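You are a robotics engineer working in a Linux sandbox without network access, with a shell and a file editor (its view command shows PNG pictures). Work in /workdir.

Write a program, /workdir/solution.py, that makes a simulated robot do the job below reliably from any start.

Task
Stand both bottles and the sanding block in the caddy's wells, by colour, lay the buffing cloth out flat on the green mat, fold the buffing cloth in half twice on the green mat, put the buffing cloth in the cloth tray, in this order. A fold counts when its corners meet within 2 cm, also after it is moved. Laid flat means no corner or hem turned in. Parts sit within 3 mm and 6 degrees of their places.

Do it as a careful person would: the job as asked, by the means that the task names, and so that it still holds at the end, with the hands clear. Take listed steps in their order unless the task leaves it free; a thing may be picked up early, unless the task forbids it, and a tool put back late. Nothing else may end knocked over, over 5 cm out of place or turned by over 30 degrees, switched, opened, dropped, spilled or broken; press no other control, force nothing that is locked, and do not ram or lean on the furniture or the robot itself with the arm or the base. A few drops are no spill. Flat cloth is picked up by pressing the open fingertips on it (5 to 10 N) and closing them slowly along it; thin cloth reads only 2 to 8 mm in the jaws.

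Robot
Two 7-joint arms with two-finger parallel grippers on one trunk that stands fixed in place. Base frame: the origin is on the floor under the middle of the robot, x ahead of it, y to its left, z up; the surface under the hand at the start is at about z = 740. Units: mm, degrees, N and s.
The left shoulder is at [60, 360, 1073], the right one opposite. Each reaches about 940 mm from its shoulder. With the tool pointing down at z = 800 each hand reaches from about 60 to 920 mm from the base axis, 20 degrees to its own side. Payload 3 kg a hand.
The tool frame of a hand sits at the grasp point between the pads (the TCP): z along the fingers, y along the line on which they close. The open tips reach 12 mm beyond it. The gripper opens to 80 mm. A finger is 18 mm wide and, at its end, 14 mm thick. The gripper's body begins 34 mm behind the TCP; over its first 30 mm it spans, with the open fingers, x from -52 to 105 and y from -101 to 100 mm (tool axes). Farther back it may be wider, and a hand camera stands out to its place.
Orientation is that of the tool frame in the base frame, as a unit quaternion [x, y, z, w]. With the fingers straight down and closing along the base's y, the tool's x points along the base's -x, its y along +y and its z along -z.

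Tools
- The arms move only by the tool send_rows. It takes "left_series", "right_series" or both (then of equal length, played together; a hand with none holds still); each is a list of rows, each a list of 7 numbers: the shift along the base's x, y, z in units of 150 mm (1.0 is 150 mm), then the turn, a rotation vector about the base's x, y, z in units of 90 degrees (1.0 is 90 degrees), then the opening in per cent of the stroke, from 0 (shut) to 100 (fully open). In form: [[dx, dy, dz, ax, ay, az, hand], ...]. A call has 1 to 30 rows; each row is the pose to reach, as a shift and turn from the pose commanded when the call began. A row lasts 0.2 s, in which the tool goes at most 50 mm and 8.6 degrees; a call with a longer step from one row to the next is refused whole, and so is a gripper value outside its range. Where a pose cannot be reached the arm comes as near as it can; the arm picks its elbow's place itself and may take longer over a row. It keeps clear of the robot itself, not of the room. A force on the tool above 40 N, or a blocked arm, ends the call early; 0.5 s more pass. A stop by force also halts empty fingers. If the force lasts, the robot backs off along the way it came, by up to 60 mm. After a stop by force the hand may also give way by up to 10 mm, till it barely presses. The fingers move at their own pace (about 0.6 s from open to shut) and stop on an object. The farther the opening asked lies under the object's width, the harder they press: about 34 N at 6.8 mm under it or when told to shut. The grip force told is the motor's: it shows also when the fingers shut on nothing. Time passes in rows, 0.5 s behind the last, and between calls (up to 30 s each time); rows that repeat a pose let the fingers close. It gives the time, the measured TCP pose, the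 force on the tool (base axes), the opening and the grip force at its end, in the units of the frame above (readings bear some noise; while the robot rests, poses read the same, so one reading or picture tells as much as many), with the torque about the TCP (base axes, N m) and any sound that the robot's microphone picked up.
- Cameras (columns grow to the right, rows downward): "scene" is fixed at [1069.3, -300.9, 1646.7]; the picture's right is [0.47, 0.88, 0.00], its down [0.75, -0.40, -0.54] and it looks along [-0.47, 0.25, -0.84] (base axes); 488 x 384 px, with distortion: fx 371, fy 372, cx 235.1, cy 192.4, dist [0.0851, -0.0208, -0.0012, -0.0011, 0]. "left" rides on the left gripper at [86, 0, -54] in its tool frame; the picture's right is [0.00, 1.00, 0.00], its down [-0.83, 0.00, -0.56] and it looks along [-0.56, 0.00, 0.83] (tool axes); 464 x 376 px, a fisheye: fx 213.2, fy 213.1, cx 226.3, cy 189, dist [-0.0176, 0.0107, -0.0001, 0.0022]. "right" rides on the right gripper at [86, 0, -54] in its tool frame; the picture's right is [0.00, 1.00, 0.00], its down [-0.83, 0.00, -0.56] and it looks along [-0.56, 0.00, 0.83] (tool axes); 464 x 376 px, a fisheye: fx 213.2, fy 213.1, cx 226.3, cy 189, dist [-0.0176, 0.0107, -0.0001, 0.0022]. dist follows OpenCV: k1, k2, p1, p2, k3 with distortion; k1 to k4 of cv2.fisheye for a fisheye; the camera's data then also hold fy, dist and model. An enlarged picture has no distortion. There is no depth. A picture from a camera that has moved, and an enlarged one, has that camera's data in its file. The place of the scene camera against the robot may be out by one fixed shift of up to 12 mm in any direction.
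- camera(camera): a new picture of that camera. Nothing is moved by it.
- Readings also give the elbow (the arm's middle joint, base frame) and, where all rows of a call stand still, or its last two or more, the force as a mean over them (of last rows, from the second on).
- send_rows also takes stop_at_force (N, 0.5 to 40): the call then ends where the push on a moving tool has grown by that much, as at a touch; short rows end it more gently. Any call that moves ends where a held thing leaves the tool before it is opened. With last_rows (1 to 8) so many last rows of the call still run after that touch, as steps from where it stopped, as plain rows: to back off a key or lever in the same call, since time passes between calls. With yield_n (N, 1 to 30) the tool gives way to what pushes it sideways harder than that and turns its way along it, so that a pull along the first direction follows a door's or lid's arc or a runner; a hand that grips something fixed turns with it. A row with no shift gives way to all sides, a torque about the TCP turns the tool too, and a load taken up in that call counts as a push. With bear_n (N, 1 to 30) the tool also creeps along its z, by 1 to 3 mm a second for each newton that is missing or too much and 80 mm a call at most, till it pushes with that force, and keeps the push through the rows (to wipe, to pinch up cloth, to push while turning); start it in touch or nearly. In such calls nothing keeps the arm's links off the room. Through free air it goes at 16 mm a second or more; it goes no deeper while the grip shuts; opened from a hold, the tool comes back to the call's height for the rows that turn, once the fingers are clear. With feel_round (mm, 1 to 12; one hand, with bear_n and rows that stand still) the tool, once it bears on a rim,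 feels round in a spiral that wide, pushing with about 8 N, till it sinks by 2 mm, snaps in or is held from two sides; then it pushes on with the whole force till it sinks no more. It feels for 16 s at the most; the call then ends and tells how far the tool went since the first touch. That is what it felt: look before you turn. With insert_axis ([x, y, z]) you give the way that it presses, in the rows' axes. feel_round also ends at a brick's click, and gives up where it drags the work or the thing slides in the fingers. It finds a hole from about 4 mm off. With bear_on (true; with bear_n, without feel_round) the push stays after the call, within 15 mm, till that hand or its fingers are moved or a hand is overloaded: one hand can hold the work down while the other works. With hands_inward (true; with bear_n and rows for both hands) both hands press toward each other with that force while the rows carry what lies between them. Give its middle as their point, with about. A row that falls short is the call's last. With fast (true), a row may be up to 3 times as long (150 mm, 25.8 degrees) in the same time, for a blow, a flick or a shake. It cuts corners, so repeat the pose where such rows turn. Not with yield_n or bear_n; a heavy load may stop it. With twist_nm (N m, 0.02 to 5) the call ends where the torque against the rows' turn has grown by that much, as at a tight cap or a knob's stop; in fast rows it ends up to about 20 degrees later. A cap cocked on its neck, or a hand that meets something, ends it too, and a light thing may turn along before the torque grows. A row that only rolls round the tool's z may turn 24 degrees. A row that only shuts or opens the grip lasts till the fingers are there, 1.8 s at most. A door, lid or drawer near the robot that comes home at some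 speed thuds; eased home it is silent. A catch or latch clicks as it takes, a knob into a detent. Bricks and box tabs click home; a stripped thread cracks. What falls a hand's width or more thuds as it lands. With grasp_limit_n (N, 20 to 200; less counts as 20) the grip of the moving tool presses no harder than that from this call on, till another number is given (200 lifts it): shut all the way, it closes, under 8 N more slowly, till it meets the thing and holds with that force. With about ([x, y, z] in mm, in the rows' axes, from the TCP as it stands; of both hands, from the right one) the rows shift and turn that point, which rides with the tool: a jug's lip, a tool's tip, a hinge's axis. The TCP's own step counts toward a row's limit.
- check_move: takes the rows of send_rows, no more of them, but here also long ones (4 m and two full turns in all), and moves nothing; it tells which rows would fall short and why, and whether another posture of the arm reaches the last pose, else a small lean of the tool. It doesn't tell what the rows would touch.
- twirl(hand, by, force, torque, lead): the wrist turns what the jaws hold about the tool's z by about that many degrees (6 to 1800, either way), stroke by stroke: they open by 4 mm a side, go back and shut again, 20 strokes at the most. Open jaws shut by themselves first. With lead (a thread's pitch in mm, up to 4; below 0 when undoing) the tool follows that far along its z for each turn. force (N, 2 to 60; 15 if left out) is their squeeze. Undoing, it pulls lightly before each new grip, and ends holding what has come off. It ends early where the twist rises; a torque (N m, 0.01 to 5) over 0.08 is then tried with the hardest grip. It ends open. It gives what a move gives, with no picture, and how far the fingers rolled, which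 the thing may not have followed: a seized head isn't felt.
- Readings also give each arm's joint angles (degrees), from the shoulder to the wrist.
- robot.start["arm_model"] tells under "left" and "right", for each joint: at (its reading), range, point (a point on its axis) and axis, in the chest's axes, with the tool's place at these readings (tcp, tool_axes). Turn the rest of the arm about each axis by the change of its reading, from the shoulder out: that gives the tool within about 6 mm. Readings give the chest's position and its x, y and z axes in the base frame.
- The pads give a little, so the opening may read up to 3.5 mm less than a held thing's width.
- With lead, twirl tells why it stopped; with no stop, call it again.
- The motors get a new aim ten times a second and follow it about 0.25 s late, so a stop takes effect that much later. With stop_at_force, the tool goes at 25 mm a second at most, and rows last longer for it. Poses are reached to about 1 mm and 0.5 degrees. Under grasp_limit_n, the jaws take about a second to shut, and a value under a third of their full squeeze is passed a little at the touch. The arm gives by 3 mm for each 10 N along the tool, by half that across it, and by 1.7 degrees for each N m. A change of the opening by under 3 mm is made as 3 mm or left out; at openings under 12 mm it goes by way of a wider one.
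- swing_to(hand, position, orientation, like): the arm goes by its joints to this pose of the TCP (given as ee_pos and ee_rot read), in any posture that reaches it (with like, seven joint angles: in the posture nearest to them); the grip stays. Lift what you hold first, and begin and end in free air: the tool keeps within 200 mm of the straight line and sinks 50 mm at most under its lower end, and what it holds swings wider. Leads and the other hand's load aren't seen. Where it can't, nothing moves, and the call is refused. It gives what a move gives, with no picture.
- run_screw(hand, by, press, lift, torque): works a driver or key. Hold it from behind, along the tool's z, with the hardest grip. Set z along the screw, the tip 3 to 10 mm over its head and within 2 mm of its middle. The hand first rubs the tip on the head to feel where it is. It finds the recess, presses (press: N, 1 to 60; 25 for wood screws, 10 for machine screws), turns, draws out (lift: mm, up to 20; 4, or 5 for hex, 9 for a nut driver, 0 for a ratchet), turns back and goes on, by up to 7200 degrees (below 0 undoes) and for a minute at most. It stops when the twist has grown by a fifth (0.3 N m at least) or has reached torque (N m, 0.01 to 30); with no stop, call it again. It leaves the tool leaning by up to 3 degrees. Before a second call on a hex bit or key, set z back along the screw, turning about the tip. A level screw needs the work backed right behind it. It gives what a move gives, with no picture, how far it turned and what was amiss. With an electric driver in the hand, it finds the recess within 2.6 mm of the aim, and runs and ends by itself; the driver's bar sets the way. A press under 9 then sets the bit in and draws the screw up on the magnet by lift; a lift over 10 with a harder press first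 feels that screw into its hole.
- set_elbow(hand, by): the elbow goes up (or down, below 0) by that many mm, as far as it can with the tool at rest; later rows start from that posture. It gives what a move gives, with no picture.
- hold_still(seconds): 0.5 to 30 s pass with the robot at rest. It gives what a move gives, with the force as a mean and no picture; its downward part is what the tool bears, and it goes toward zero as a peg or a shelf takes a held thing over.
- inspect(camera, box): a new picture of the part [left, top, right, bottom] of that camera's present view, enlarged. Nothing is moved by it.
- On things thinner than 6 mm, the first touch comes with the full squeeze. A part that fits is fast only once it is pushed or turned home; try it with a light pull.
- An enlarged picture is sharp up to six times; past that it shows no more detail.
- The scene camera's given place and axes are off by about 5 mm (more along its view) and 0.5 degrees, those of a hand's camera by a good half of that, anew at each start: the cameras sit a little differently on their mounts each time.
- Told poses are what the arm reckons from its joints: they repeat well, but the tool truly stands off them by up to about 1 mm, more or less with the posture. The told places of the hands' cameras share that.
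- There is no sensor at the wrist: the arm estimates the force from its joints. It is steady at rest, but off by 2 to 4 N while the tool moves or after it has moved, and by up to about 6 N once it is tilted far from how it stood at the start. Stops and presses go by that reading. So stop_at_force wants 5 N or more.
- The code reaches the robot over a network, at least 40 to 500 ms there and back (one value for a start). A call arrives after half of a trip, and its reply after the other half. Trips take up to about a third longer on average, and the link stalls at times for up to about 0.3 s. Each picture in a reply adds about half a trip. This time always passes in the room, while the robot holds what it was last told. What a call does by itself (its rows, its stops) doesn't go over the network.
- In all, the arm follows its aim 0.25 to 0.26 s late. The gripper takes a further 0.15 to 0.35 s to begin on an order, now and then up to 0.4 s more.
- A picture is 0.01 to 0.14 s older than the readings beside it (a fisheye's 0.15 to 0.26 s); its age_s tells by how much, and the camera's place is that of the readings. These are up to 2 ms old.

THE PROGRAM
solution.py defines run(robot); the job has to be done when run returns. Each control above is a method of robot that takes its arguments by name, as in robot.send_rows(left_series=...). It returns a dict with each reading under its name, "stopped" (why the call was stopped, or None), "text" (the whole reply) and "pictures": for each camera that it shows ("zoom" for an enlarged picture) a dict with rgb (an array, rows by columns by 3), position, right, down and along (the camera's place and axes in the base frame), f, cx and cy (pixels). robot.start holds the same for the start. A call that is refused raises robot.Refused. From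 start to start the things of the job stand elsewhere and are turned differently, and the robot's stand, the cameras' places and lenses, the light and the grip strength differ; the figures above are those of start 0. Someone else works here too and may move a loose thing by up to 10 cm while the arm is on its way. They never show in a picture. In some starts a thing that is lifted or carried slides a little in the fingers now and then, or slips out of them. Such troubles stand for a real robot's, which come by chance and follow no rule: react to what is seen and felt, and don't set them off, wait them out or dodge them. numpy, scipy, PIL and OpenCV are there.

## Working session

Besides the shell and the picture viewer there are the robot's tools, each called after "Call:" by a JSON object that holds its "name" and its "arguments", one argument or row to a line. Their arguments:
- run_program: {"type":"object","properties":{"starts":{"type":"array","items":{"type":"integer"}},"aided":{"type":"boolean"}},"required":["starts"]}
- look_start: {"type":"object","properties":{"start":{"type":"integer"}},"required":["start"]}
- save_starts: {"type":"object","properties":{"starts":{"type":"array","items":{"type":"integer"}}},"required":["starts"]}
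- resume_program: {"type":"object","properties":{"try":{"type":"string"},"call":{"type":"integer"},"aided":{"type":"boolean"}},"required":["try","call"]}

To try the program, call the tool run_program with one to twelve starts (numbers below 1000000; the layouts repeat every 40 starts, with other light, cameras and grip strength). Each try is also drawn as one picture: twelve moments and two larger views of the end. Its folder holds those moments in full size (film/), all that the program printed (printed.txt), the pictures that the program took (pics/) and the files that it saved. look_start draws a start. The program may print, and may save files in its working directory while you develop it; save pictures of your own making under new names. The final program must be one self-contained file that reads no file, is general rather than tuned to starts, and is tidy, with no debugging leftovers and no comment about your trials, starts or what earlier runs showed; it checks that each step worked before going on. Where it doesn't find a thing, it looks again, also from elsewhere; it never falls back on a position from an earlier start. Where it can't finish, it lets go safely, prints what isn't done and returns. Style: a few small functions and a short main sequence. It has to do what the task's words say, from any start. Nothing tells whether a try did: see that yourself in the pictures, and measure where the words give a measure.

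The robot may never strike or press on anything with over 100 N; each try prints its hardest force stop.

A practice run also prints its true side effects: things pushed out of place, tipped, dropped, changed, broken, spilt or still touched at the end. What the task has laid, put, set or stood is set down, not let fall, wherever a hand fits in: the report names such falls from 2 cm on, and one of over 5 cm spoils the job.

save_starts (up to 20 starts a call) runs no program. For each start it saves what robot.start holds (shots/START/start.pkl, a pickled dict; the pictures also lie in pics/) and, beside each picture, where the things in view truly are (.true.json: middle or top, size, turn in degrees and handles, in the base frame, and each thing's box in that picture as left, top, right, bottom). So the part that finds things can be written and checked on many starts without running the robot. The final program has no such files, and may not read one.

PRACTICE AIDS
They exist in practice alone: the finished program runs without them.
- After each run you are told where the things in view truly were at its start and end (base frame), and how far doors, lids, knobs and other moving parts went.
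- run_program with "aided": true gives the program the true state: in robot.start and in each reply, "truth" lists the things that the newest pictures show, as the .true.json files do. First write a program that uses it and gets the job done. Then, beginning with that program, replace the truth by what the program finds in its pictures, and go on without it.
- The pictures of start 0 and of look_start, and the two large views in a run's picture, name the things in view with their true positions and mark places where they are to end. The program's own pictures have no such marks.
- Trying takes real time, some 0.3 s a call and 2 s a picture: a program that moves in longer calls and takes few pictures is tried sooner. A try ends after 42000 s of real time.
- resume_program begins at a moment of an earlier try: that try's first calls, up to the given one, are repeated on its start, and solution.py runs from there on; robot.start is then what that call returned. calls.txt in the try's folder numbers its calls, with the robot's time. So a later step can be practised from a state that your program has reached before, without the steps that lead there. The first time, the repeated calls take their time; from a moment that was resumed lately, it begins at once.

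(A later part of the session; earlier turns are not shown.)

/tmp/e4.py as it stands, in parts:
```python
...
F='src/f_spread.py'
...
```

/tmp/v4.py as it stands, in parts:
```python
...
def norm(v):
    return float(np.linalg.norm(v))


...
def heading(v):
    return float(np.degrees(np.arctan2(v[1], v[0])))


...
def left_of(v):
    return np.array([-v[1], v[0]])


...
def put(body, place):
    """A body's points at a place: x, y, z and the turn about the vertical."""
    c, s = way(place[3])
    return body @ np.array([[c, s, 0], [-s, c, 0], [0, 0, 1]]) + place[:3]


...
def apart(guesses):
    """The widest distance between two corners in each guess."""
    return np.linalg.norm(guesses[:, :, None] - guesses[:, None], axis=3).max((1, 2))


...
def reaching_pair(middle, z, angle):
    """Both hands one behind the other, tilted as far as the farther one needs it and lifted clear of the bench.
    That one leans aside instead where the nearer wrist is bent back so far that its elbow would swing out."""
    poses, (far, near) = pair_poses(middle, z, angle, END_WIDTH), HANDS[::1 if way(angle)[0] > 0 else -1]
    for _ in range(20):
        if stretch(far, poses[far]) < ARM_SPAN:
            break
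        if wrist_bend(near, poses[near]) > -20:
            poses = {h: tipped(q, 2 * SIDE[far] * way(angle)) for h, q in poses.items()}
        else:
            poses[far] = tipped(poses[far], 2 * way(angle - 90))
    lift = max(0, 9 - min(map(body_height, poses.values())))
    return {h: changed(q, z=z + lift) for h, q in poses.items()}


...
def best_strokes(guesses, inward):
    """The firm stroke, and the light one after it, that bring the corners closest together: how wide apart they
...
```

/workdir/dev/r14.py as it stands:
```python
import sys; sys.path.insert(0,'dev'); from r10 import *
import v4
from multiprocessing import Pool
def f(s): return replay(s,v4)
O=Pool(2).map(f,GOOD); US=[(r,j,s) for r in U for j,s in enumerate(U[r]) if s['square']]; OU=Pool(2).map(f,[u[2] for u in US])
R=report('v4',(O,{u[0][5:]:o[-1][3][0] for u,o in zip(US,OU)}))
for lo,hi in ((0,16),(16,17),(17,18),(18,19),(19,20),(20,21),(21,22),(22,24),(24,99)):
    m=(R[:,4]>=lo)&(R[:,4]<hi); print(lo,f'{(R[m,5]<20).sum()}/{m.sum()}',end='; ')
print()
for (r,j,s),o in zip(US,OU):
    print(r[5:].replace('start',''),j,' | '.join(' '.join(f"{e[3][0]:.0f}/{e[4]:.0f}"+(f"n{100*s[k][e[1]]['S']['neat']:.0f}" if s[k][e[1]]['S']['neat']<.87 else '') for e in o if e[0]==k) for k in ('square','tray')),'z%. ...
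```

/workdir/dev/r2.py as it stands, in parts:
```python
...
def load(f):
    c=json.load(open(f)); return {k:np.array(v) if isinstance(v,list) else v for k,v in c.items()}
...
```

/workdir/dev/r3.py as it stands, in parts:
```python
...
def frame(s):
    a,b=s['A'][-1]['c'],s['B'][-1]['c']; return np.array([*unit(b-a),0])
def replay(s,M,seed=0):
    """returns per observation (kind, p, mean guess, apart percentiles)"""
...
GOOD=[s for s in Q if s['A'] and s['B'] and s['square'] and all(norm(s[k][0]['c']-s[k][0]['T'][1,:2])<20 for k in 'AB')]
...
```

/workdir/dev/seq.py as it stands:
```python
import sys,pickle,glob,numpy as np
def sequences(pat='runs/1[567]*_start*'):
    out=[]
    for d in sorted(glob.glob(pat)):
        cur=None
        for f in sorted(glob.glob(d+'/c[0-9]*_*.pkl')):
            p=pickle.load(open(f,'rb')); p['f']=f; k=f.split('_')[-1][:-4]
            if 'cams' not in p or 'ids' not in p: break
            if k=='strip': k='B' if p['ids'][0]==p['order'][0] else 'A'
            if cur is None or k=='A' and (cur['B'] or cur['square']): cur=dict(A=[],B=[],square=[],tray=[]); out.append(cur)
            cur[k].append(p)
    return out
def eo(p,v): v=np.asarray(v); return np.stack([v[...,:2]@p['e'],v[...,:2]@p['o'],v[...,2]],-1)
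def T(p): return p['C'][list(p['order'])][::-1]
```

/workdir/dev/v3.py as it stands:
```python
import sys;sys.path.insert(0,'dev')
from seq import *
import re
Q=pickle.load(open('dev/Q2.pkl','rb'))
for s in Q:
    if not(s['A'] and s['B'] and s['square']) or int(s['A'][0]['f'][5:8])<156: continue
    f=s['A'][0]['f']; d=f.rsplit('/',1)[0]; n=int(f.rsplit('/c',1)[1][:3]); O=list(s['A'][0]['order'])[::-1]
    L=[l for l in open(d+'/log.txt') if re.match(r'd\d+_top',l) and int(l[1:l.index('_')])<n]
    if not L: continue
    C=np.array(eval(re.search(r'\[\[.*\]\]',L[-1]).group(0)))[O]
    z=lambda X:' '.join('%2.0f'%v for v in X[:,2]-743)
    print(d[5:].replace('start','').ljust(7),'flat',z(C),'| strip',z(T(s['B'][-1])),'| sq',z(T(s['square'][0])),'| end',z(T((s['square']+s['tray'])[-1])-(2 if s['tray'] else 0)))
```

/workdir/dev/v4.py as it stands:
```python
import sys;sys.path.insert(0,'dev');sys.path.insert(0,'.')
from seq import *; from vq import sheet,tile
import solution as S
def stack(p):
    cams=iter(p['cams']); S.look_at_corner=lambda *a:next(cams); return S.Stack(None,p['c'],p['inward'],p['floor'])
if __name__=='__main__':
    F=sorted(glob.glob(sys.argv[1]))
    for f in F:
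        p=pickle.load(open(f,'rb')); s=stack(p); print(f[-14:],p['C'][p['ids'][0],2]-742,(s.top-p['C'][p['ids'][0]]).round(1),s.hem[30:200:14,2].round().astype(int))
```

```bash
cd /workdir && python3 - <<'E'
import sys; sys.path.insert(0,'dev'); from ed import *
sub('g_fold',"poses[near]) > -20:","poses[near]) > -17:")
E
python3 dev/final.py /tmp/v4.py; time python3 dev/r14.py; cat dev/r10.py
```

```text
undefined set()
unused ['_', '__init__']
2131 lines; over 130: 0
v4             strip [3.72 3.34] err [2.6  6.18 4.99 3.09] sum 16.86 >8: [ 5 74 44 11] apart mae 1.90 bias 0.1 miss 7 2 alarm 2 0 of 268 128 n 1120
               -6 -1 +2 +0 +1 +1 -0 +4 +3 -2 +1 -1 -0 -4 +1 +0 +1 -1 -1 mae 1.60
0 73/76; 16 11/13; 17 23/27; 18 11/14; 19 8/16; 20 9/20; 21 2/14; 22 4/29; 24 0/59; 
199_248 1 27/25n83 21/19n82 20/19n83 23/21n85 22/21n84 22/21n85 |  z17 retry
199_248 2 21/20 17/17 | 15/15 14/14 z8 20.7
199_251 0 11/10 | 22/21 11/11 z7 ok
200_20 0 21/16 16/14 13/12 | 20/17 16/14 z10 17.1
200_21 0 28/20n83 14/12 | 21/19n86 22/18n84 19/18n87 18/16 z12 16.5
200_22 0 14/9 11/8 |  z10 retry
200_22 2 40/36n77 20/16 | 25/21n85 20/18 z18 19.4
200_23 0 23/22n85 10/8 | 12/11 z8 ok
200_24 0 41/37n80 35/35n83 38/38n84 38/36n85 | 53/51n83 50/49n85 z16 retry
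200_24 1 24/19n83 20/16 16/10 | 26/22 22/18 19/14 18/14 z17 ok
200_25 0 14/11 | 31/29 10/7 z11 ok
200_26 0 30/28n86 23/23 22/21 | 26/25 22/21 z11 21.8
200_27 0 32/32 23/23 23/22 | 22/22 21/21 21/21 22/22 21/21 z10 retry
200_27 1 21/14n86 21/16 17/15 | 24/23 23/23 25/23 z11 23.8
200_28 0 48/43n73 25/18 21/17 | 25/23 23/22 21/19 z19 retry
200_28 1 31/31n82 21/18 20/17 | 26/26n85 23/21n87 21/20n85 z17 21.3
200_29 0 13/9 | 24/23 16/15 z12 ok
200_31 0 29/27n86 21/20 16/13 | 21/21 21/21 20/20 z10 retry
200_31 1 37/33n77 31/30 18/16 17/14 |  z14 retry
200_31 2 26/13n82 23/15 20/16 | 30/25n85 24/20 30/26 15/14 z16 ok
201_266 0 24/19n84 19/16 17/10 16/8 |  z16 retry
201_266 1 26/24n77 36/32n78 35/32n79 22/17n83 |  z20 retry
201_266 2 24/18n86 21/21 | 29/22n87 18/18 z11 15.4
201_268 2 23/17 17/15 | 22/15 19/10 15/9 z14 17.5
201_271 0 37/35n79 34/33n85 30/29 28/28 | 36/36 18/18 18/18 z4 17
201_30 0 23/23 23/22 21/20 | 30/30 24/23 23/22 20/19 19/18 z8 15
201_32 0 25/20 19/17 15/10 | 22/16 16/9 z15 16.2
201_33 0 33/32n77 43/41n78 43/43n73 32/31 |  z2 retry
201_33 1 35/19n81 22/18 20/16 | 22/21n86 20/19 20/17 18/17 20/18 z18 20.7
201_34 0 18/16 13/13 | 33/33 20/20 z8 24.7
201_35 0 26/25 13/13 | 29/29 12/11 z9 11
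201_36 0 36/36n83 37/32n82 32/27n82 35/30n81 33/29n81 27/22n81 |  z16 retry
201_36 1 34/25n82 22/13 18/12 | 23/16n85 19/10 z19 18.3
201_37 0 19/13n63 20/17 | 19/18n86 36/36 z13 35.1
201_38 0 17/14 14/10 | 21/18 13/12 z14 14.4
201_39 0 35/33n79 27/20n85 23/18n85 28/23 |  z22 retry
201_39 1 18/15 10/8 | 30/30 13/13 z8 14.2
import sys; sys.path.insert(0,'dev'); from r5 import *
GOOD[:]=[s for s in GOOD if s['A'][0]['f'][5:8]>='178']
T42=TIPS+[("bend > 52","bend > 42")]
def SOFT(a,b,w=5): return TIPS+[("np.c_[ACROSS, self.rim + 0.5][","np.c_[ACROSS, self.rim + 0.5, bend]["),("bend > 52","bend > 22"),("/ 2.5)) for n in (5, -5)",f"/ {w/2})) for n in ({w}, -{w})"),
 ("    def bluntness(self, across):",f'''    def pull(self, corners):
        odds = 1
        for *tip, bend in self.tips[np.argsort(self.tips[:, 2])]:
            misses = tip - self.seeming(corners)
            near = np.c_[(1 + (misses ** 2).sum(2) / 9) ** -2, np.full(len(corners), 10 ** (({a} - bend) / {b}))]
            draws = near / RANDOM.exponential(size=near.shape)
            corners[..., :2] += misses * (draws == draws.max(1, keepdims=True))[:, :-1, None]
            odds *= near.sum(1)
        for *tip, bend in self.tips[self.tips[:, 2] > 45]:
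            odds *= (1 + ((tip - self.seeming(corners)) ** 2).sum(2).min(1) / 4) ** -3
        return odds

    def bluntness(self, across):''')]
SH=[("[[1], [0.7], [0.38], [0]]","[[1], [0.62], [0.24], [0]]")]
BIAS=[("    return scattered(guesses, 0, 7, 2.5, 1)","    guesses[:, 1, :2] -= 4 * left_of(ahead) * np.sign(ahead[1])\n    return scattered(guesses, 0, 6, 2.5, 1)")]
if __name__=='__main__': go({'v3':[],'t42':T42,'t42 sh bias':T42+SH+BIAS,'soft 5 12':SOFT(5,12)+SH+BIAS,'soft -10 12':SOFT(-10,12)+SH+BIAS,'soft w8':SOFT(0,13,8)+SH+BIAS})
real	0m23.993s
user	0m42.000s
sys	0m1.321s
```

```bash
cd /workdir && grep -n "def replay" -A32 dev/r*.py | head -90
```

```text
dev/r3.py:25:def replay(s,M,seed=0):
dev/r3.py-26-    """returns per observation (kind, p, mean guess, apart percentiles)"""
dev/r3.py-27-    M.RANDOM=np.random.default_rng(seed); R=np.random.default_rng(1); out=[]; ends=[]
dev/r3.py-28-    def note(k,i,G): out.append((k,i,G.mean(0),np.percentile(M.apart(G),(50,80)),np.median(M.apart(G[...,:2])),len(np.unique(G[:,-1,0]))))
dev/r3.py-29-    for k in 'AB':
dev/r3.py-30-        G=M.scattered([*s[k][0]['c'],MAT],0,5)
dev/r3.py-31-        for i,p in enumerate(s[k]): G=obj(p,M).sift(M.scattered(G,*M.__dict__.get('N1',(0,1.5))),M.SHEAR[::3]); note(k,i,G)
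dev/r3.py-32-        ends.append(G)
dev/r3.py-33-    G=M.stacked(ends,frame(s))
dev/r3.py-34-    for k in ('square','tray'):
dev/r3.py-35-        for i,p in enumerate(s[k]):
dev/r3.py-36-            if k=='tray' and not i:
dev/r3.py-37-                q=s['square'][-1]; G=G-M.SHORT*frame(s)
dev/r3.py-38-                old,new=(q['T'][3,:2],p['T'][3,:2]+R.normal(0,3,2)) if 'T' in p else (G[:,3,:2].mean(0),p['c'])
dev/r3.py-39-                G=put((G-[*old,MAT]).reshape(-1,3),[*new,TRAY_FLOOR,heading(p['inward'])-heading(q['inward'])]).reshape(G.shape)
dev/r3.py-40-                G=M.scattered(M.scattered(G,5),*M.__dict__.get('N3',(0,4,2,0)))
dev/r3.py-41-            G=obj(p,M).sift(M.scattered(G,*M.__dict__.get('N2',(0,3,2,1.2))),M.SHEAR); note(k,i,G)
dev/r3.py-42-    return out
dev/r3.py-43-GOOD=[s for s in Q if s['A'] and s['B'] and s['square'] and all(norm(s[k][0]['c']-s[k][0]['T'][1,:2])<20 for k in 'AB')]
dev/r3.py-44-if __name__=='__main__':
dev/r3.py-45-    import collections,time
dev/r3.py-46-    print(len(GOOD),collections.Counter(s['A'][0]['f'][5:8] for s in GOOD))
dev/r3.py-47-    t=[];t0=time.time()
dev/r3.py-48-    for r in ('201_start34','201_start37','200_start27','201_start266'):
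dev/r3.py-49-        s=U['runs/'+r][-1]; o=replay(s,v3)
dev/r3.py-50-        t+=[tile(s[k][i],v3,G,1,f'{r[9:]} {k}{i} {a[0]:.0f}/{a[1]:.0f} n{n}') for k,i,G,a,x,n in [[e for e in o if e[0]=='B'][-1]]+o[-4:]]
dev/r3.py-51-    mont(t); print(time.time()-t0)
```

```bash
cd /workdir && sed -i 's/len(np.unique(G\[:,-1,0\]))))$/G[:150].copy()))/' dev/r3.py && cat > dev/r17.py <<'E'
import sys; sys.path.insert(0,'dev'); from r10 import *
import v4, itertools
US=[(r,j,s) for r in U for j,s in enumerate(U[r]) if s['square']]
for r,j,s in US:
    o=replay(s,v4)
    for k in ('square','tray'):
        E=[e for e in o if e[0]==k]
        if E and 19<E[-1][3][0]<30:
            e=E[-1]; G=e[5]; inw=s[k][e[1]]['inward']; ax=np.array([[*left_of(inw),0],[*-inw,0],[0,0,1]])
            gap,f,l=v4.best_strokes(G,inw)
            st=[x for x in np.mgrid[-30:31:2.5,-30:31:2.5,:1].reshape(3,-1).T if norm(x)<31]
            b1=min(v4.apart(G+v4.SHEAR*x).mean() for x in st)
            b2=min(v4.apart(G+v4.SHEAR*x+v4.BRUSH*y*ax[0]).mean() for x in st for y in (-30,30))
            b3=min(v4.apart(G+v4.SHEAR*x+v4.BRUSH*y*ax[1]).mean() for x in st for y in (-20,20))
            print(r[5:],j,k,'now %.1f best %.1f'%(v4.apart(G).mean(),gap),(f@ax.T)[:2].round(),(l@ax.T)[:2].round(),'firm %.1f ratchet %.1f radial %.1f'%(b1,b2,b3),((G.mean(0)-G.mean(0)[3])@ax.T)[:3].round().astype(int).tolist())
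E
python3 dev/r17.py
```

```text
199_start248 1 square now 22.3 best 20.1 [-6. -4.] [0. 0.] firm 19.7 ratchet 21.4 radial 19.0 [[4, -2, 15], [5, 12, 9], [-10, -2, 2]]
200_start22 2 square now 20.0 best 19.6 [ 1. -2.] [0. 0.] firm 19.6 ratchet 20.6 radial 18.6 [[-3, -1, 16], [-2, 10, 14], [0, 9, 5]]
200_start22 2 tray now 21.5 best 19.1 [20.  0.] [-22.   0.] firm 20.5 ratchet 18.6 radial 18.4 [[-10, -3, 15], [-14, 11, 10], [-13, 8, 2]]
200_start26 0 square now 21.9 best 19.5 [-18.   0.] [22. -0.] firm 21.8 ratchet 18.9 radial 20.2 [[2, 0, 9], [7, 12, 7], [17, 10, 1]]
200_start26 0 tray now 22.7 best 16.9 [-23.   5.] [30. -0.] firm 20.9 ratchet 16.7 radial 20.1 [[2, -14, 11], [14, 0, 10], [16, -2, 2]]
200_start27 0 square now 22.7 best 17.7 [25.  0.] [-30.   0.] firm 22.7 ratchet 17.6 radial 22.4 [[6, 2, 8], [-14, -2, 8], [-5, -1, 2]]
200_start27 0 tray now 20.9 best 14.4 [24. -1.] [-30.  -0.] firm 19.3 ratchet 14.3 radial 19.8 [[9, 2, 2], [-11, 2, 4], [2, 0, 0]]
200_start27 1 tray now 25.3 best 19.9 [27. -2.] [-30.   0.] firm 24.7 ratchet 19.5 radial 24.0 [[0, 3, 12], [-16, 10, 11], [-13, 6, 3]]
200_start28 0 square now 21.0 best 21.0 [0. 0.] [0. 0.] firm 20.8 ratchet 21.7 radial 19.2 [[-2, -5, 17], [0, 12, 16], [-6, 6, 4]]
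200_start28 0 tray now 21.9 best 21.9 [0. 0.] [0. 0.] firm 21.9 ratchet 20.6 radial 19.3 [[-4, -5, 15], [-8, 14, 13], [-11, 9, 3]]
200_start28 1 square now 19.9 best 17.3 [20. -2.] [-22.  -0.] firm 19.7 ratchet 17.0 radial 18.2 [[0, -2, 15], [-14, 8, 10], [-1, 0, 2]]
200_start28 1 tray now 22.2 best 21.9 [-2.  1.] [0. 0.] firm 21.9 ratchet 21.7 radial 20.2 [[6, -3, 15], [-4, 11, 9], [2, 6, 1]]
200_start31 0 tray now 20.6 best 17.9 [-18.  -1.] [22.  0.] firm 20.4 ratchet 17.1 radial 17.7 [[-3, 0, 5], [11, 13, 7], [4, 1, 1]]
200_start31 2 square now 20.0 best 16.2 [-15.  -4.] [22.  0.] firm 18.2 ratchet 15.8 radial 18.1 [[-3, 2, 14], [7, 7, 12], [12, 0, 3]]
201_start266 1 square now 22.9 best 22.9 [0. 0.] [0. 0.] firm 22.9 ratchet 21.9 radial 21.6 [[5, -3, 19], [8, 10, 14], [11, 7, 3]]
201_start266 2 square now 21.4 best 21.1 [-1.  2.] [0. 0.] firm 21.1 ratchet 19.6 radial 18.7 [[5, -4, 9], [-4, 12, 9], [4, 0, 2]]
201_start271 0 square now 28.3 best 14.7 [18. -2.] [0. 0.] firm 14.4 ratchet 15.8 radial 12.8 [[-26, 1, 2], [-12, 9, 3], [-12, 7, 0]]
201_start30 0 square now 19.9 best 19.0 [-0. -4.] [0. 0.] firm 18.6 ratchet 19.4 radial 16.0 [[4, 1, 6], [0, 16, 7], [-5, 2, 1]]
201_start33 1 square now 20.6 best 20.2 [ 1. -2.] [0. 0.] firm 19.9 ratchet 19.3 radial 19.0 [[2, 2, 16], [4, 10, 14], [15, 6, 3]]
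201_start33 1 tray now 21.1 best 21.1 [0. 0.] [0. 0.] firm 21.0 ratchet 19.1 radial 19.3 [[0, -3, 17], [11, 10, 12], [7, 5, 3]]
201_start34 0 tray now 21.1 best 21.1 [0. 0.] [0. 0.] firm 21.0 ratchet 20.1 radial 20.8 [[11, -8, 9], [4, -1, 9], [20, 4, 2]]
201_start36 0 square now 27.2 best 18.0 [-27.   1.] [14.  0.] firm 18.9 ratchet 22.3 radial 17.5 [[22, 0, 14], [21, 4, 13], [17, 11, 3]]
201_start37 0 square now 20.2 best 17.8 [20. -4.] [-22.   0.] firm 19.4 ratchet 17.2 radial 19.3 [[-1, 5, 11], [-8, 7, 10], [-6, 2, 2]]
201_start39 0 square now 27.5 best 21.3 [-16.  -3.] [30.  0.] firm 24.2 ratchet 21.2 radial 24.3 [[-12, 2, 19], [9, 4, 14], [10, 0, 3]]
```

```bash
cd /workdir && grep -n "def frame" -A4 dev/r3.py; cat > dev/r18.py <<'E'
import sys; sys.path.insert(0,'dev'); from r10 import *
import v4, itertools
from multiprocessing import Pool
US=[(r[5:],j,s) for r in U for j,s in enumerate(U[r]) if s['tray']]+[(s['A'][0]['f'][5:18],-1,s) for s in GOOD if s['tray']]
def f(u): return replay(u[2],v4)
R=[]
for (r,j,s),o in zip(US,Pool(2).map(f,US)):
    ah=frame(s)[:2]; out=left_of(ah)*np.sign(ah[1]); F=np.array([[*ah,0],[*out,0],[0,0,1]])
    def last(k,i=-1):
        return s[k][i]['T'] if 'T' in s[k][i] else [e for e in o if e[0]==k][i][2]
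    A,B,M,T=last('A'),last('B'),last('square'),last('tray')
    turn=heading(s['tray'][-1]['inward'])-heading(s['square'][-1]['inward']); F2=put(F,[0,0,0,turn])
    a=(A[0]-A[1])@F.T; b=(B[0]-B[1])@F.T; m=(M-M[3])[:3]@F.T; t=(T-T[3])[:3]@F2.T
    R.append(np.r_[a,b,m.ravel(),t.ravel(),j])
    I=lambda x:' '.join('%3.0f'%v for v in x)
    print('%-13s %2d'%(r,j),'a',I(a),'b',I(b),'| L1',I(m[1]),'L2',I(m[2]),'| L0',I(t[0]),'L1',I(t[1]),'L2',I(t[2]),'%.0f'%v4.apart(T[None])[0])
R=np.array(R); np.save('/tmp/R.npy',R)
for m in (R[:,-1]<0,R[:,-1]==0,R[:,-1]>0): print(m.sum(),R[m,:-1].mean(0).reshape(-1,3).round().tolist(),'\n',R[m,:-1].std(0).reshape(-1,3).round().tolist())
E
python3 dev/r18.py
```

```text
23:def frame(s):
24-    a,b=s['A'][-1]['c'],s['B'][-1]['c']; return np.array([*unit(b-a),0])
25-def replay(s,M,seed=0):
26-    """returns per observation (kind, p, mean guess, apart percentiles)"""
27-    M.RANDOM=np.random.default_rng(seed); R=np.random.default_rng(1); out=[]; ends=[]
199_start248   2 a   8  13  -1 b   3  -2  13 | L1  11   2   6 L2   6   0   1 | L0  -5  -3   6 L1   7   1   7 L2   4   0   1 13
199_start251   0 a  13   4  16 b   0   2   4 | L1   4   3   6 L2   1   2   1 | L0  -5  -2   3 L1   3  -2   4 L2   2  -1   0 8
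200_start20    0 a  11   8   6 b   1   0   2 | L1   7  -1   8 L2   9  -1   2 | L0   1  -6   9 L1  10  -3   9 L2  13  -4   2 14
200_start21    0 a  12   7   6 b   7   0  12 | L1   5   1  10 L2   9  -1   3 | L0  -6  -2  16 L1   8   1  12 L2   4  -2   3 17
200_start22    2 a  14  11   6 b   3  -2   5 | L1   8   5  14 L2   8   6   5 | L0   5  -9  15 L1  18  -2  10 L2  16  -4   2 21
200_start23    0 a  13   8   2 b   4  -4   2 | L1   4   1   7 L2   5  -4   1 | L0 -10  -4   4 L1  -2  -2   6 L2  -2  -4   0 11
200_start24    0 a  12  10  -1 b  -1   2   9 | L1  10 -12  13 L2 -18   7   3 | L0  -8  -3  20 L1  24 -18  16 L2 -10   0   4 40
200_start24    1 a   6   4   7 b   6  -4  12 | L1   7  -3  10 L2   8  -6   2 | L0   2  -1  15 L1  12  -2  10 L2  12  -7   2 18
200_start25    0 a  13   4  -0 b   2  -4  -1 | L1  -3  -5   8 L2  -2  -5   1 | L0  -7  -0   7 L1  -3  -4   7 L2  -3  -2   1 10
200_start26    0 a  16   7  18 b   8  -2   2 | L1  14   3   8 L2  20  -6   2 | L0  -9 -11  11 L1   9 -11  10 L2  11 -13   2 22
200_start27    0 a  12   7   3 b   4  -4   0 | L1  10 -11   8 L2   4  -5   1 | L0  -5   8   2 L1   9  -6   4 L2  -2   1  -0 20
200_start27    1 a  17   8   1 b   7  -1   5 | L1  11   6   8 L2  11  -4   1 | L0   2   2  12 L1  18  -5  11 L2  13  -5   3 22
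200_start28    0 a  15  15  -1 b   3  -1  -0 | L1  10   8  16 L2   9  -1   4 | L0  -2  -7  15 L1  15   2  12 L2  14  -3   2 20
200_start28    1 a  13   6  12 b   2   1   9 | L1  15  -4  10 L2   1  -1   2 | L0  -7   2  15 L1  11   5   9 L2   3   6   1 19
200_start29    0 a  14   7  12 b   4  -0   3 | L1   0  -1   9 L2   1  -2   1 | L0  -8   7   6 L1   6   4   7 L2   1   3   1 15
200_start31    0 a  13   4  12 b   4  -0  10 | L1   5   7   8 L2   2   0   0 | L0  -2   2   5 L1  17   2   7 L2   3  -2   1 19
200_start31    2 a  14   8  13 b   2  -4   7 | L1  10  -0  12 L2   9  -8   3 | L0   4  -2  12 L1   7   6   8 L2  13  -4   2 14
201_start266   2 a  16  14   8 b   2  -3  15 | L1   4  12   9 L2   3  -1   2 | L0   1  -7  13 L1   3  10  12 L2   4  -3   3 17
201_start268   2 a  12   7   1 b   7  -2  -1 | L1   6   1  12 L2   1  -2   3 | L0  -6   0  14 L1   1  -0  13 L2  -1  -4   3 15
201_start271   0 a  11   8  10 b   1  -4   1 | L1  -1  13   4 L2  -3  12  -0 | L0  -8   5   4 L1   4   2   5 L2   1  -2   0 13
201_start30    0 a  15   6  -1 b   6  -0   5 | L1  11  11   7 L2   6  -4   1 | L0  -1  -0   8 L1  14  -1   8 L2   8 -13   2 17
201_start32    0 a  12   7   0 b  -1  -5   5 | L1  -1  -2  11 L2  -4  -4   2 | L0  -7  -3  13 L1   0  -1  12 L2  -4  -3   2 15
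201_start33    1 a  17   7   7 b   4  -1   9 | L1  10   4  14 L2  14  -6   3 | L0  -2  -2  17 L1  15  -1  12 L2   8  -2   3 20
201_start34    0 a  12   7  -1 b   4  -1  -2 | L1   6   0   6 L2  -1   7   1 | L0 -14   3   9 L1  -4   3   9 L2 -10  17   2 20
201_start35    0 a  16   4   7 b   9  -5   3 | L1   6   1   8 L2  11  -5   2 | L0  -2  -0   6 L1   5  -2   7 L2   4  -1   1 9
201_start36    1 a  12  12   7 b   5  -4   6 | L1   2   9  13 L2   1   3   3 | L0  -6  -1  17 L1   0   0  15 L2  -0  -0   4 18
201_start37    0 a  10   5   2 b   4  -0  11 | L1  10  -1  10 L2   4  -2   2 | L0 -12   1   5 L1  -2   0   6 L2   4 -29   1 34
201_start38    0 a  11   7  -1 b   6  -3   4 | L1   0  -2  11 L2   1  -2   2 | L0  -8  -1  10 L1   0  -3   9 L2  -0  -2   2 13
201_start39    1 a  10  12   6 b   1  -1   3 | L1  -0   1   7 L2  -2  -2   1 | L0   0   3   3 L1   9  -4   4 L2   5  -6   0 11
178_start0/c0 -1 a   8   4  -4 b  -1  -1   2 | L1   4 -10   7 L2  -1  -1   2 | L0  -6   1  12 L1   5 -19   7 L2  -1  -2   1 23
179_start42/c -1 a  10   0   2 b  -2   1   0 | L1  -4  -6   2 L2  -1  -1   2 | L0  -7  -4   7 L1  -3  -8   1 L2   1  -2   1 11
179_start43/c -1 a  17  13  10 b   5  -9  -4 | L1  13  21   3 L2   5 -10   0 | L0  -7 -19  24 L1   4  13   5 L2  12  -5  -2 39
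179_start45/c -1 a  10   2   3 b   1   1  13 | L1  -3  -9  15 L2  -0  -3   9 | L0  -4  -1  21 L1  -2  -5  18 L2  -8   3   9 21
179_start47/c -1 a  25   2  -9 b   1   0   1 | L1 -31 -12  12 L2  26 -17   0 | L0 -137 -87  29 L1   1  -7  15 L2  13  -9   0 172
179_start50/c -1 a  10  -1  11 b  -1  -0   2 | L1   2  -3   2 L2  -1  -4   1 | L0  -5  -1  17 L1   4  -5   2 L2   2  -5   1 18
179_start51/c -1 a  14   3  -2 b  -1  -0   2 | L1   5  -7  10 L2   1  -3   1 | L0   1   2   8 L1  10  -8  10 L2   5  -3   0 16
179_start57/c -1 a   7   8   0 b   3  10   5 | L1   2   8   9 L2   4  14   3 | L0 -11   3   9 L1  -3   4  11 L2  -2  11   6 15
179_start80/c -1 a  12   8  -8 b   8  -3   1 | L1   2   2   5 L2   9  -4   1 | L0   2  -4   4 L1   4   3   5 L2   7  -2   1 8
179_start81/c -1 a   6   0   2 b   0  -2   1 | L1  14 -14   3 L2   0  -1   2 | L0  -9  -9   9 L1  15 -16   4 L2   2  -3   1 26
186_start82/c -1 a  13 -10  -2 b   6  -7   8 | L1   4 -16   8 L2  10  -3   5 | L0  -1  -1   9 L1   3 -16   9 L2   7  -3   5 18
186_start83/c -1 a  23   8   8 b  -0   3  10 | L1  -1   1   7 L2   4  -2   6 | L0  -4  -2  17 L1   1   0   7 L2   4  -1   6 17
186_start85/c -1 a  18   4   7 b   2  -2   1 | L1   1  -4   0 L2   5  -5   0 | L0  -2  -1   5 L1  14  -7   2 L2  16  -9   0 20
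186_start85/c -1 a  14   5  15 b   3   1   1 | L1   8   1  -3 L2   6  -6  -1 | L0  -5   6   9 L1  14  -5  -5 L2  13 -10  -5 28
186_start86/c -1 a  17   3  -4 b  -1  -1  15 | L1  12  -1   7 L2 -11   9   5 | L0 -12   4   7 L1   2  -6  12 L2 -13   8   7 21
186_start87/c -1 a  10   3   6 b   2  -0   3 | L1  -0  -3   4 L2   2  -2   2 | L0  -5   0   6 L1  -0  -1   3 L2   0   0   2 8
186_start88/c -1 a  13   3   3 b  -1   4   2 | L1   4   2   4 L2  -2   1   1 | L0  -3   1   2 L1  13  -8   7 L2   5  -2   1 19
186_start88/c -1 a  15   1  16 b  -2  11   4 | L1   4   7   3 L2   1  11   3 | L0  -7   4  10 L1   9  -7   2 L2   8   6   1 20
186_start92/c -1 a  12   1   2 b   3  -2   0 | L1  10  -1   9 L2  -1  -3   2 | L0  -3  -4  13 L1  12  -5  12 L2   3  -5   0 18
186_start92/c -1 a  14  -3   4 b   2   0   2 | L1  -3  10   7 L2   5  -2   2 | L0  -9  -4   9 L1  -1   8   9 L2   4  -2   1 16
186_start94/c -1 a  13   3   5 b   1  -2   1 | L1   1  -3   3 L2   3  -2   1 | L0  -3  -1   9 L1   3  -2   2 L2   3  -2   1 10
186_start95/c -1 a  18   4   4 b   3   1   9 | L1  14  -5   0 L2  -1  -0   6 | L0 -10  -5   9 L1   9 -11   4 L2   0  -1   7 20
186_start97/c -1 a  19  -1   8 b  -0   1   1 | L1   8   2   2 L2   2   1   1 | L0  -4  -2  10 L1   9  -5   0 L2   1  -1   1 17
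186_start97/c -1 a   6   5  -4 b   1  -6   5 | L1   9 -12  -3 L2   1  -5   5 | L0  -8  -9  -5 L1   7 -19  -1 L2  -1  -7   4 20
194_start0/c0 -1 a  10   7  -5 b   6  -1  11 | L1   3   1   7 L2   1   1   5 | L0  -1   3   8 L1   8  -1   5 L2  -1  -1   4 11
195_start121/ -1 a  10   7   0 b   4  -2   6 | L1   2  -3   9 L2   3  -4   0 | L0  -2   0  12 L1  13  -5  10 L2   9  -5   0 17
195_start123/ -1 a  10  -5   0 b   7  -6  -3 | L1   4 -12  11 L2   6  -5  -1 | L0  -3   2  12 L1  -2  -4   9 L2   5  -1   1 14
195_start124/ -1 a  10   6   5 b   5  -2   2 | L1  10  14   3 L2  -2   2   1 | L0  -9   6   8 L1   4   3   6 L2  -8  -1   2 14
195_start125/ -1 a  15   7   3 b   6  -0   4 | L1   4  -7  11 L2   2   1   4 | L0  -2   0  18 L1  15  -3   9 L2   6   2   2 19
195_start126/ -1 a  10   5   1 b  -3  -1   9 | L1   7  -2  14 L2   5  -4   6 | L0  -3  -4   7 L1  10  -5  13 L2  10  -5   5 17
195_start128/ -1 a  12   8   0 b   5  -1   2 | L1  -2   1  11 L2  -0  -2   2 | L0  -6   0  11 L1  -5   2  10 L2  -5   1   2 13
195_start129/ -1 a  12   6   1 b   5  -2   0 | L1  11  -2  15 L2   7  -2   1 | L0  -2   1   9 L1  13  -6  16 L2  12  -3   2 21
195_start131/ -1 a  12   1   2 b   6  -1   1 | L1   8  -2   1 L2   7  -5  -1 | L0  -8   2   5 L1   3   1   4 L2   3   1   2 12
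195_start132/ -1 a   8   4   4 b   5  -4  -2 | L1   2   1   7 L2  -1   3   1 | L0  -2  -3   8 L1  17  -6   1 L2   5  -1   1 20
195_start135/ -1 a   8   7   9 b   4  -1   4 | L1   2  -4   9 L2  -3  -1   2 | L0  -5   1  10 L1  -2  -1   8 L2  -5   2   1 11
195_start136/ -1 a  12   4  -8 b   7  -5  -2 | L1  18  -7   2 L2  21 -17  -5 | L0   2  -3   0 L1  18  -9   1 L2  25 -22  -7 34
195_start90/c -1 a  15   5   7 b  -2  -5   2 | L1   3   3   0 L2   7  -7   1 | L0  -2  -3  12 L1   7  -1   0 L2  12  -8   0 20
197_start160/ -1 a  16  14  -4 b   7  -0   6 | L1  -1   8   1 L2   5  -1   0 | L0  -3   3   6 L1   9   3   1 L2  10  -3   0 16
197_start162/ -1 a  18   6   2 b   2  -1   5 | L1   8   8   5 L2  -2   1   1 | L0  -6  -1   6 L1   5  -1   6 L2   3  -3   2 11
197_start167/ -1 a  13  12  -1 b   5   2   2 | L1   1   1   4 L2   2  -2   1 | L0   2  -2   6 L1   6  -2   4 L2   6  -2   1 7
197_start173/ -1 a  11   6   3 b   6  -4   2 | L1   9  -6   2 L2   4  -6   0 | L0  -3   1   4 L1   7  -7   2 L2   3  -5   1 12
197_start174/ -1 a  12   9   0 b   4  -1   5 | L1  -4   2   8 L2   3  -3   6 | L0  -5  -5  10 L1  -2  -5   8 L2   3  -5   5 12
197_start176/ -1 a  14   8  -6 b  -2   1   1 | L1   5  -2  11 L2   8  -5   0 | L0   1   1   6 L1  12 -10  11 L2   9  -6  -1 20
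197_start177/ -1 a  14   8   1 b  -1   2   1 | L1   1   3   6 L2   2   2   2 | L0  -9  -2   7 L1  -4  -7   5 L2  -0  -2   2 11
197_start178/ -1 a  13   9   1 b   6  -5   1 | L1   7  -2   8 L2   6  -5   6 | L0  -3   3  14 L1  13  -8  10 L2   9  -5   5 20
197_start179/ -1 a   8   9  -1 b -10  -3   1 | L1   1   7   7 L2  -4 -10   1 | L0  -3  -2   6 L1  -2   7   4 L2 -12 -12   0 22
198_start166/ -1 a  12   7  10 b   6  -1   9 | L1  -1   6   5 L2  10  -5   5 | L0  -3   1  12 L1   2   3   3 L2  12 -10   4 20
198_start168/ -1 a  12   8  -3 b   5  -2   1 | L1  11  -1   5 L2  12  -3   0 | L0  -3  -1   9 L1   6  -1   6 L2   6  -2   1 12
198_start172/ -1 a  12   7   1 b   3  -1  12 | L1  14  13   5 L2  17  -6   0 | L0  -2  -4  11 L1  -2   5   9 L2   6  -9   3 17
198_start176/ -1 a  10   7  -1 b   3   2   1 | L1  -3   8   8 L2   2  -4   1 | L0  -4   1   9 L1  -1   6  10 L2   2  -3   1 13
198_start201/ -1 a   9   9   1 b   3  -1   3 | L1  -2  -1   8 L2   3  -2   1 | L0   0  -2  12 L1   3  -5   6 L2   3  -4   1 12
198_start203/ -1 a  12  14  -2 b  -2   8  -3 | L1  -8  18  19 L2  11  -4   0 | L0  -7   2  10 L1  -8  19  19 L2  14  -2   0 36
198_start204/ -1 a  15   5   1 b   5  -4   1 | L1  -0  -3   6 L2  10  -5   3 | L0   1  -4  12 L1  -0 -10   6 L2  11  -5   5 13
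198_start205/ -1 a  11  -5   0 b   5  -3   6 | L1  -3  -8  21 L2  -4   4   3 | L0  -5   8  11 L1   2  -7  19 L2  -1   3   2 20
198_start209/ -1 a  15   3   0 b   2  -2   4 | L1 -10  14  15 L2   4  -5   2 | L0   3  -5  19 L1  -6  11  15 L2   7  -8   3 26
198_start210/ -1 a  14   6   8 b   3  -0   3 | L1  -3   4   1 L2   7  -5   5 | L0  -6  -2  11 L1  -3   2   3 L2   7  -4   6 14
198_start211/ -1 a  13   9  -4 b   3  -3   0 | L1  -2   2   3 L2   3  -5   1 | L0  -7   1   4 L1   2  -1   4 L2   2  -5   1 11
198_start215/ -1 a  10   7   2 b   3  -3  13 | L1   7  -0   9 L2   9  -3   8 | L0  -2  -5  21 L1   7  -6  14 L2   5  -5  11 22
198_start215/ -1 a  12  11   2 b   4  -1   1 | L1   6  13   9 L2   4  -0   1 | L0  -4 -11   9 L1   1   7   8 L2   3  -3   1 18
59 [[13.0, 5.0, 2.0], [3.0, -1.0, 3.0], [-5.0, -1.0, 10.0], [3.0, 0.0, 6.0], [4.0, -3.0, 2.0], [-6.0, -3.0, 10.0], [5.0, -3.0, 7.0], [4.0, -3.0, 2.0]] 
 [[4.0, 4.0, 5.0], [3.0, 3.0, 4.0], [18.0, 10.0, 5.0], [7.0, 8.0, 5.0], [6.0, 5.0, 2.0], [18.0, 12.0, 6.0], [6.0, 7.0, 5.0], [7.0, 5.0, 3.0]]
18 [[13.0, 7.0, 5.0], [4.0, -2.0, 4.0], [-3.0, 1.0, 9.0], [5.0, 1.0, 9.0], [3.0, -1.0, 2.0], [-6.0, -1.0, 8.0], [6.0, -2.0, 8.0], [2.0, -3.0, 1.0]] 
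 [[2.0, 2.0, 6.0], [3.0, 2.0, 4.0], [6.0, 6.0, 3.0], [5.0, 6.0, 3.0], [8.0, 5.0, 1.0], [4.0, 5.0, 5.0], [7.0, 5.0, 3.0], [7.0, 9.0, 1.0]]
11 [[13.0, 9.0, 6.0], [4.0, -2.0, 8.0], [-0.0, -1.0, 12.0], [8.0, 3.0, 10.0], [5.0, -2.0, 2.0], [-1.0, -2.0, 13.0], [9.0, 1.0, 10.0], [7.0, -3.0, 2.0]] 
 [[3.0, 3.0, 4.0], [2.0, 2.0, 4.0], [4.0, 3.0, 4.0], [4.0, 5.0, 3.0], [5.0, 4.0, 1.0], [4.0, 4.0, 4.0], [6.0, 4.0, 3.0], [6.0, 4.0, 1.0]]
```

```bash
cd /workdir && python3 - <<'E'
import numpy as np
from scipy.optimize import least_squares
R=np.load('/tmp/R.npy'); R=R[np.abs(R[:,15])<30]
X=np.c_[np.ones(len(R)),R[:,0]-13,R[:,3]-4,R[:,1]-7,R[:,4]+2,R[:,-1]>0]
T=np.concatenate([R[:,15:24].reshape(-1,3,3),np.zeros((len(R),1,3))],1); ap=np.linalg.norm(T[:,:,None]-T[:,None],axis=3).max((1,2))
for n,y in dict(mconst=R[:,9]+R[:,12]-R[:,6],tconst=R[:,18]+R[:,21]-R[:,15],L0x=R[:,15],L1x=R[:,18],L2x=R[:,21],L0y=R[:,16],L1y=R[:,19],L2y=R[:,22],z0=R[:,17],apart=ap).items():
    r=least_squares(lambda w:X@w-y,np.zeros(6),loss='soft_l1',f_scale=4); sd=1.48*np.median(np.abs(r.fun))
    print(n,r.x.round(2),'+-',(sd*np.sqrt(np.diag(np.linalg.inv(X.T@X)))).round(2),round(sd,1))
E
```

```text
mconst [10.26  0.2   0.59  0.05 -0.21  3.38] +- [0.75 0.21 0.21 0.15 0.21 1.95] 5.7
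tconst [13.49  0.85  0.6   0.09  0.28  5.75] +- [1.22 0.34 0.34 0.25 0.35 3.16] 9.3
L0x [-4.04  0.14  0.06  0.02 -0.23  3.3 ] +- [0.46 0.13 0.13 0.09 0.13 1.2 ] 3.5
L1x [4.94 0.34 0.23 0.01 0.06 5.03] +- [1.03 0.29 0.29 0.21 0.29 2.67] 7.8
L2x [ 4.55  0.56  0.48  0.03 -0.01  2.66] +- [0.62 0.17 0.17 0.13 0.18 1.61] 4.7
L0y [-1.49 -0.12  0.26 -0.19  0.45  0.47] +- [0.37 0.1  0.1  0.08 0.11 0.96] 2.8
L1y [-1.81  0.05  0.16  0.58  0.21  1.05] +- [0.7  0.19 0.19 0.14 0.2  1.81] 5.3
L2y [-3.24 -0.1   0.32 -0.16  0.66  1.05] +- [0.37 0.1  0.1  0.08 0.11 0.97] 2.8
z0 [ 9.05  0.14  0.07 -0.02  0.04  4.32] +- [0.53 0.15 0.15 0.11 0.15 1.38] 4.0
apart [16.39  0.16 -0.36 -0.07 -0.05  0.94] +- [0.69 0.19 0.19 0.14 0.2  1.81] 5.3
```

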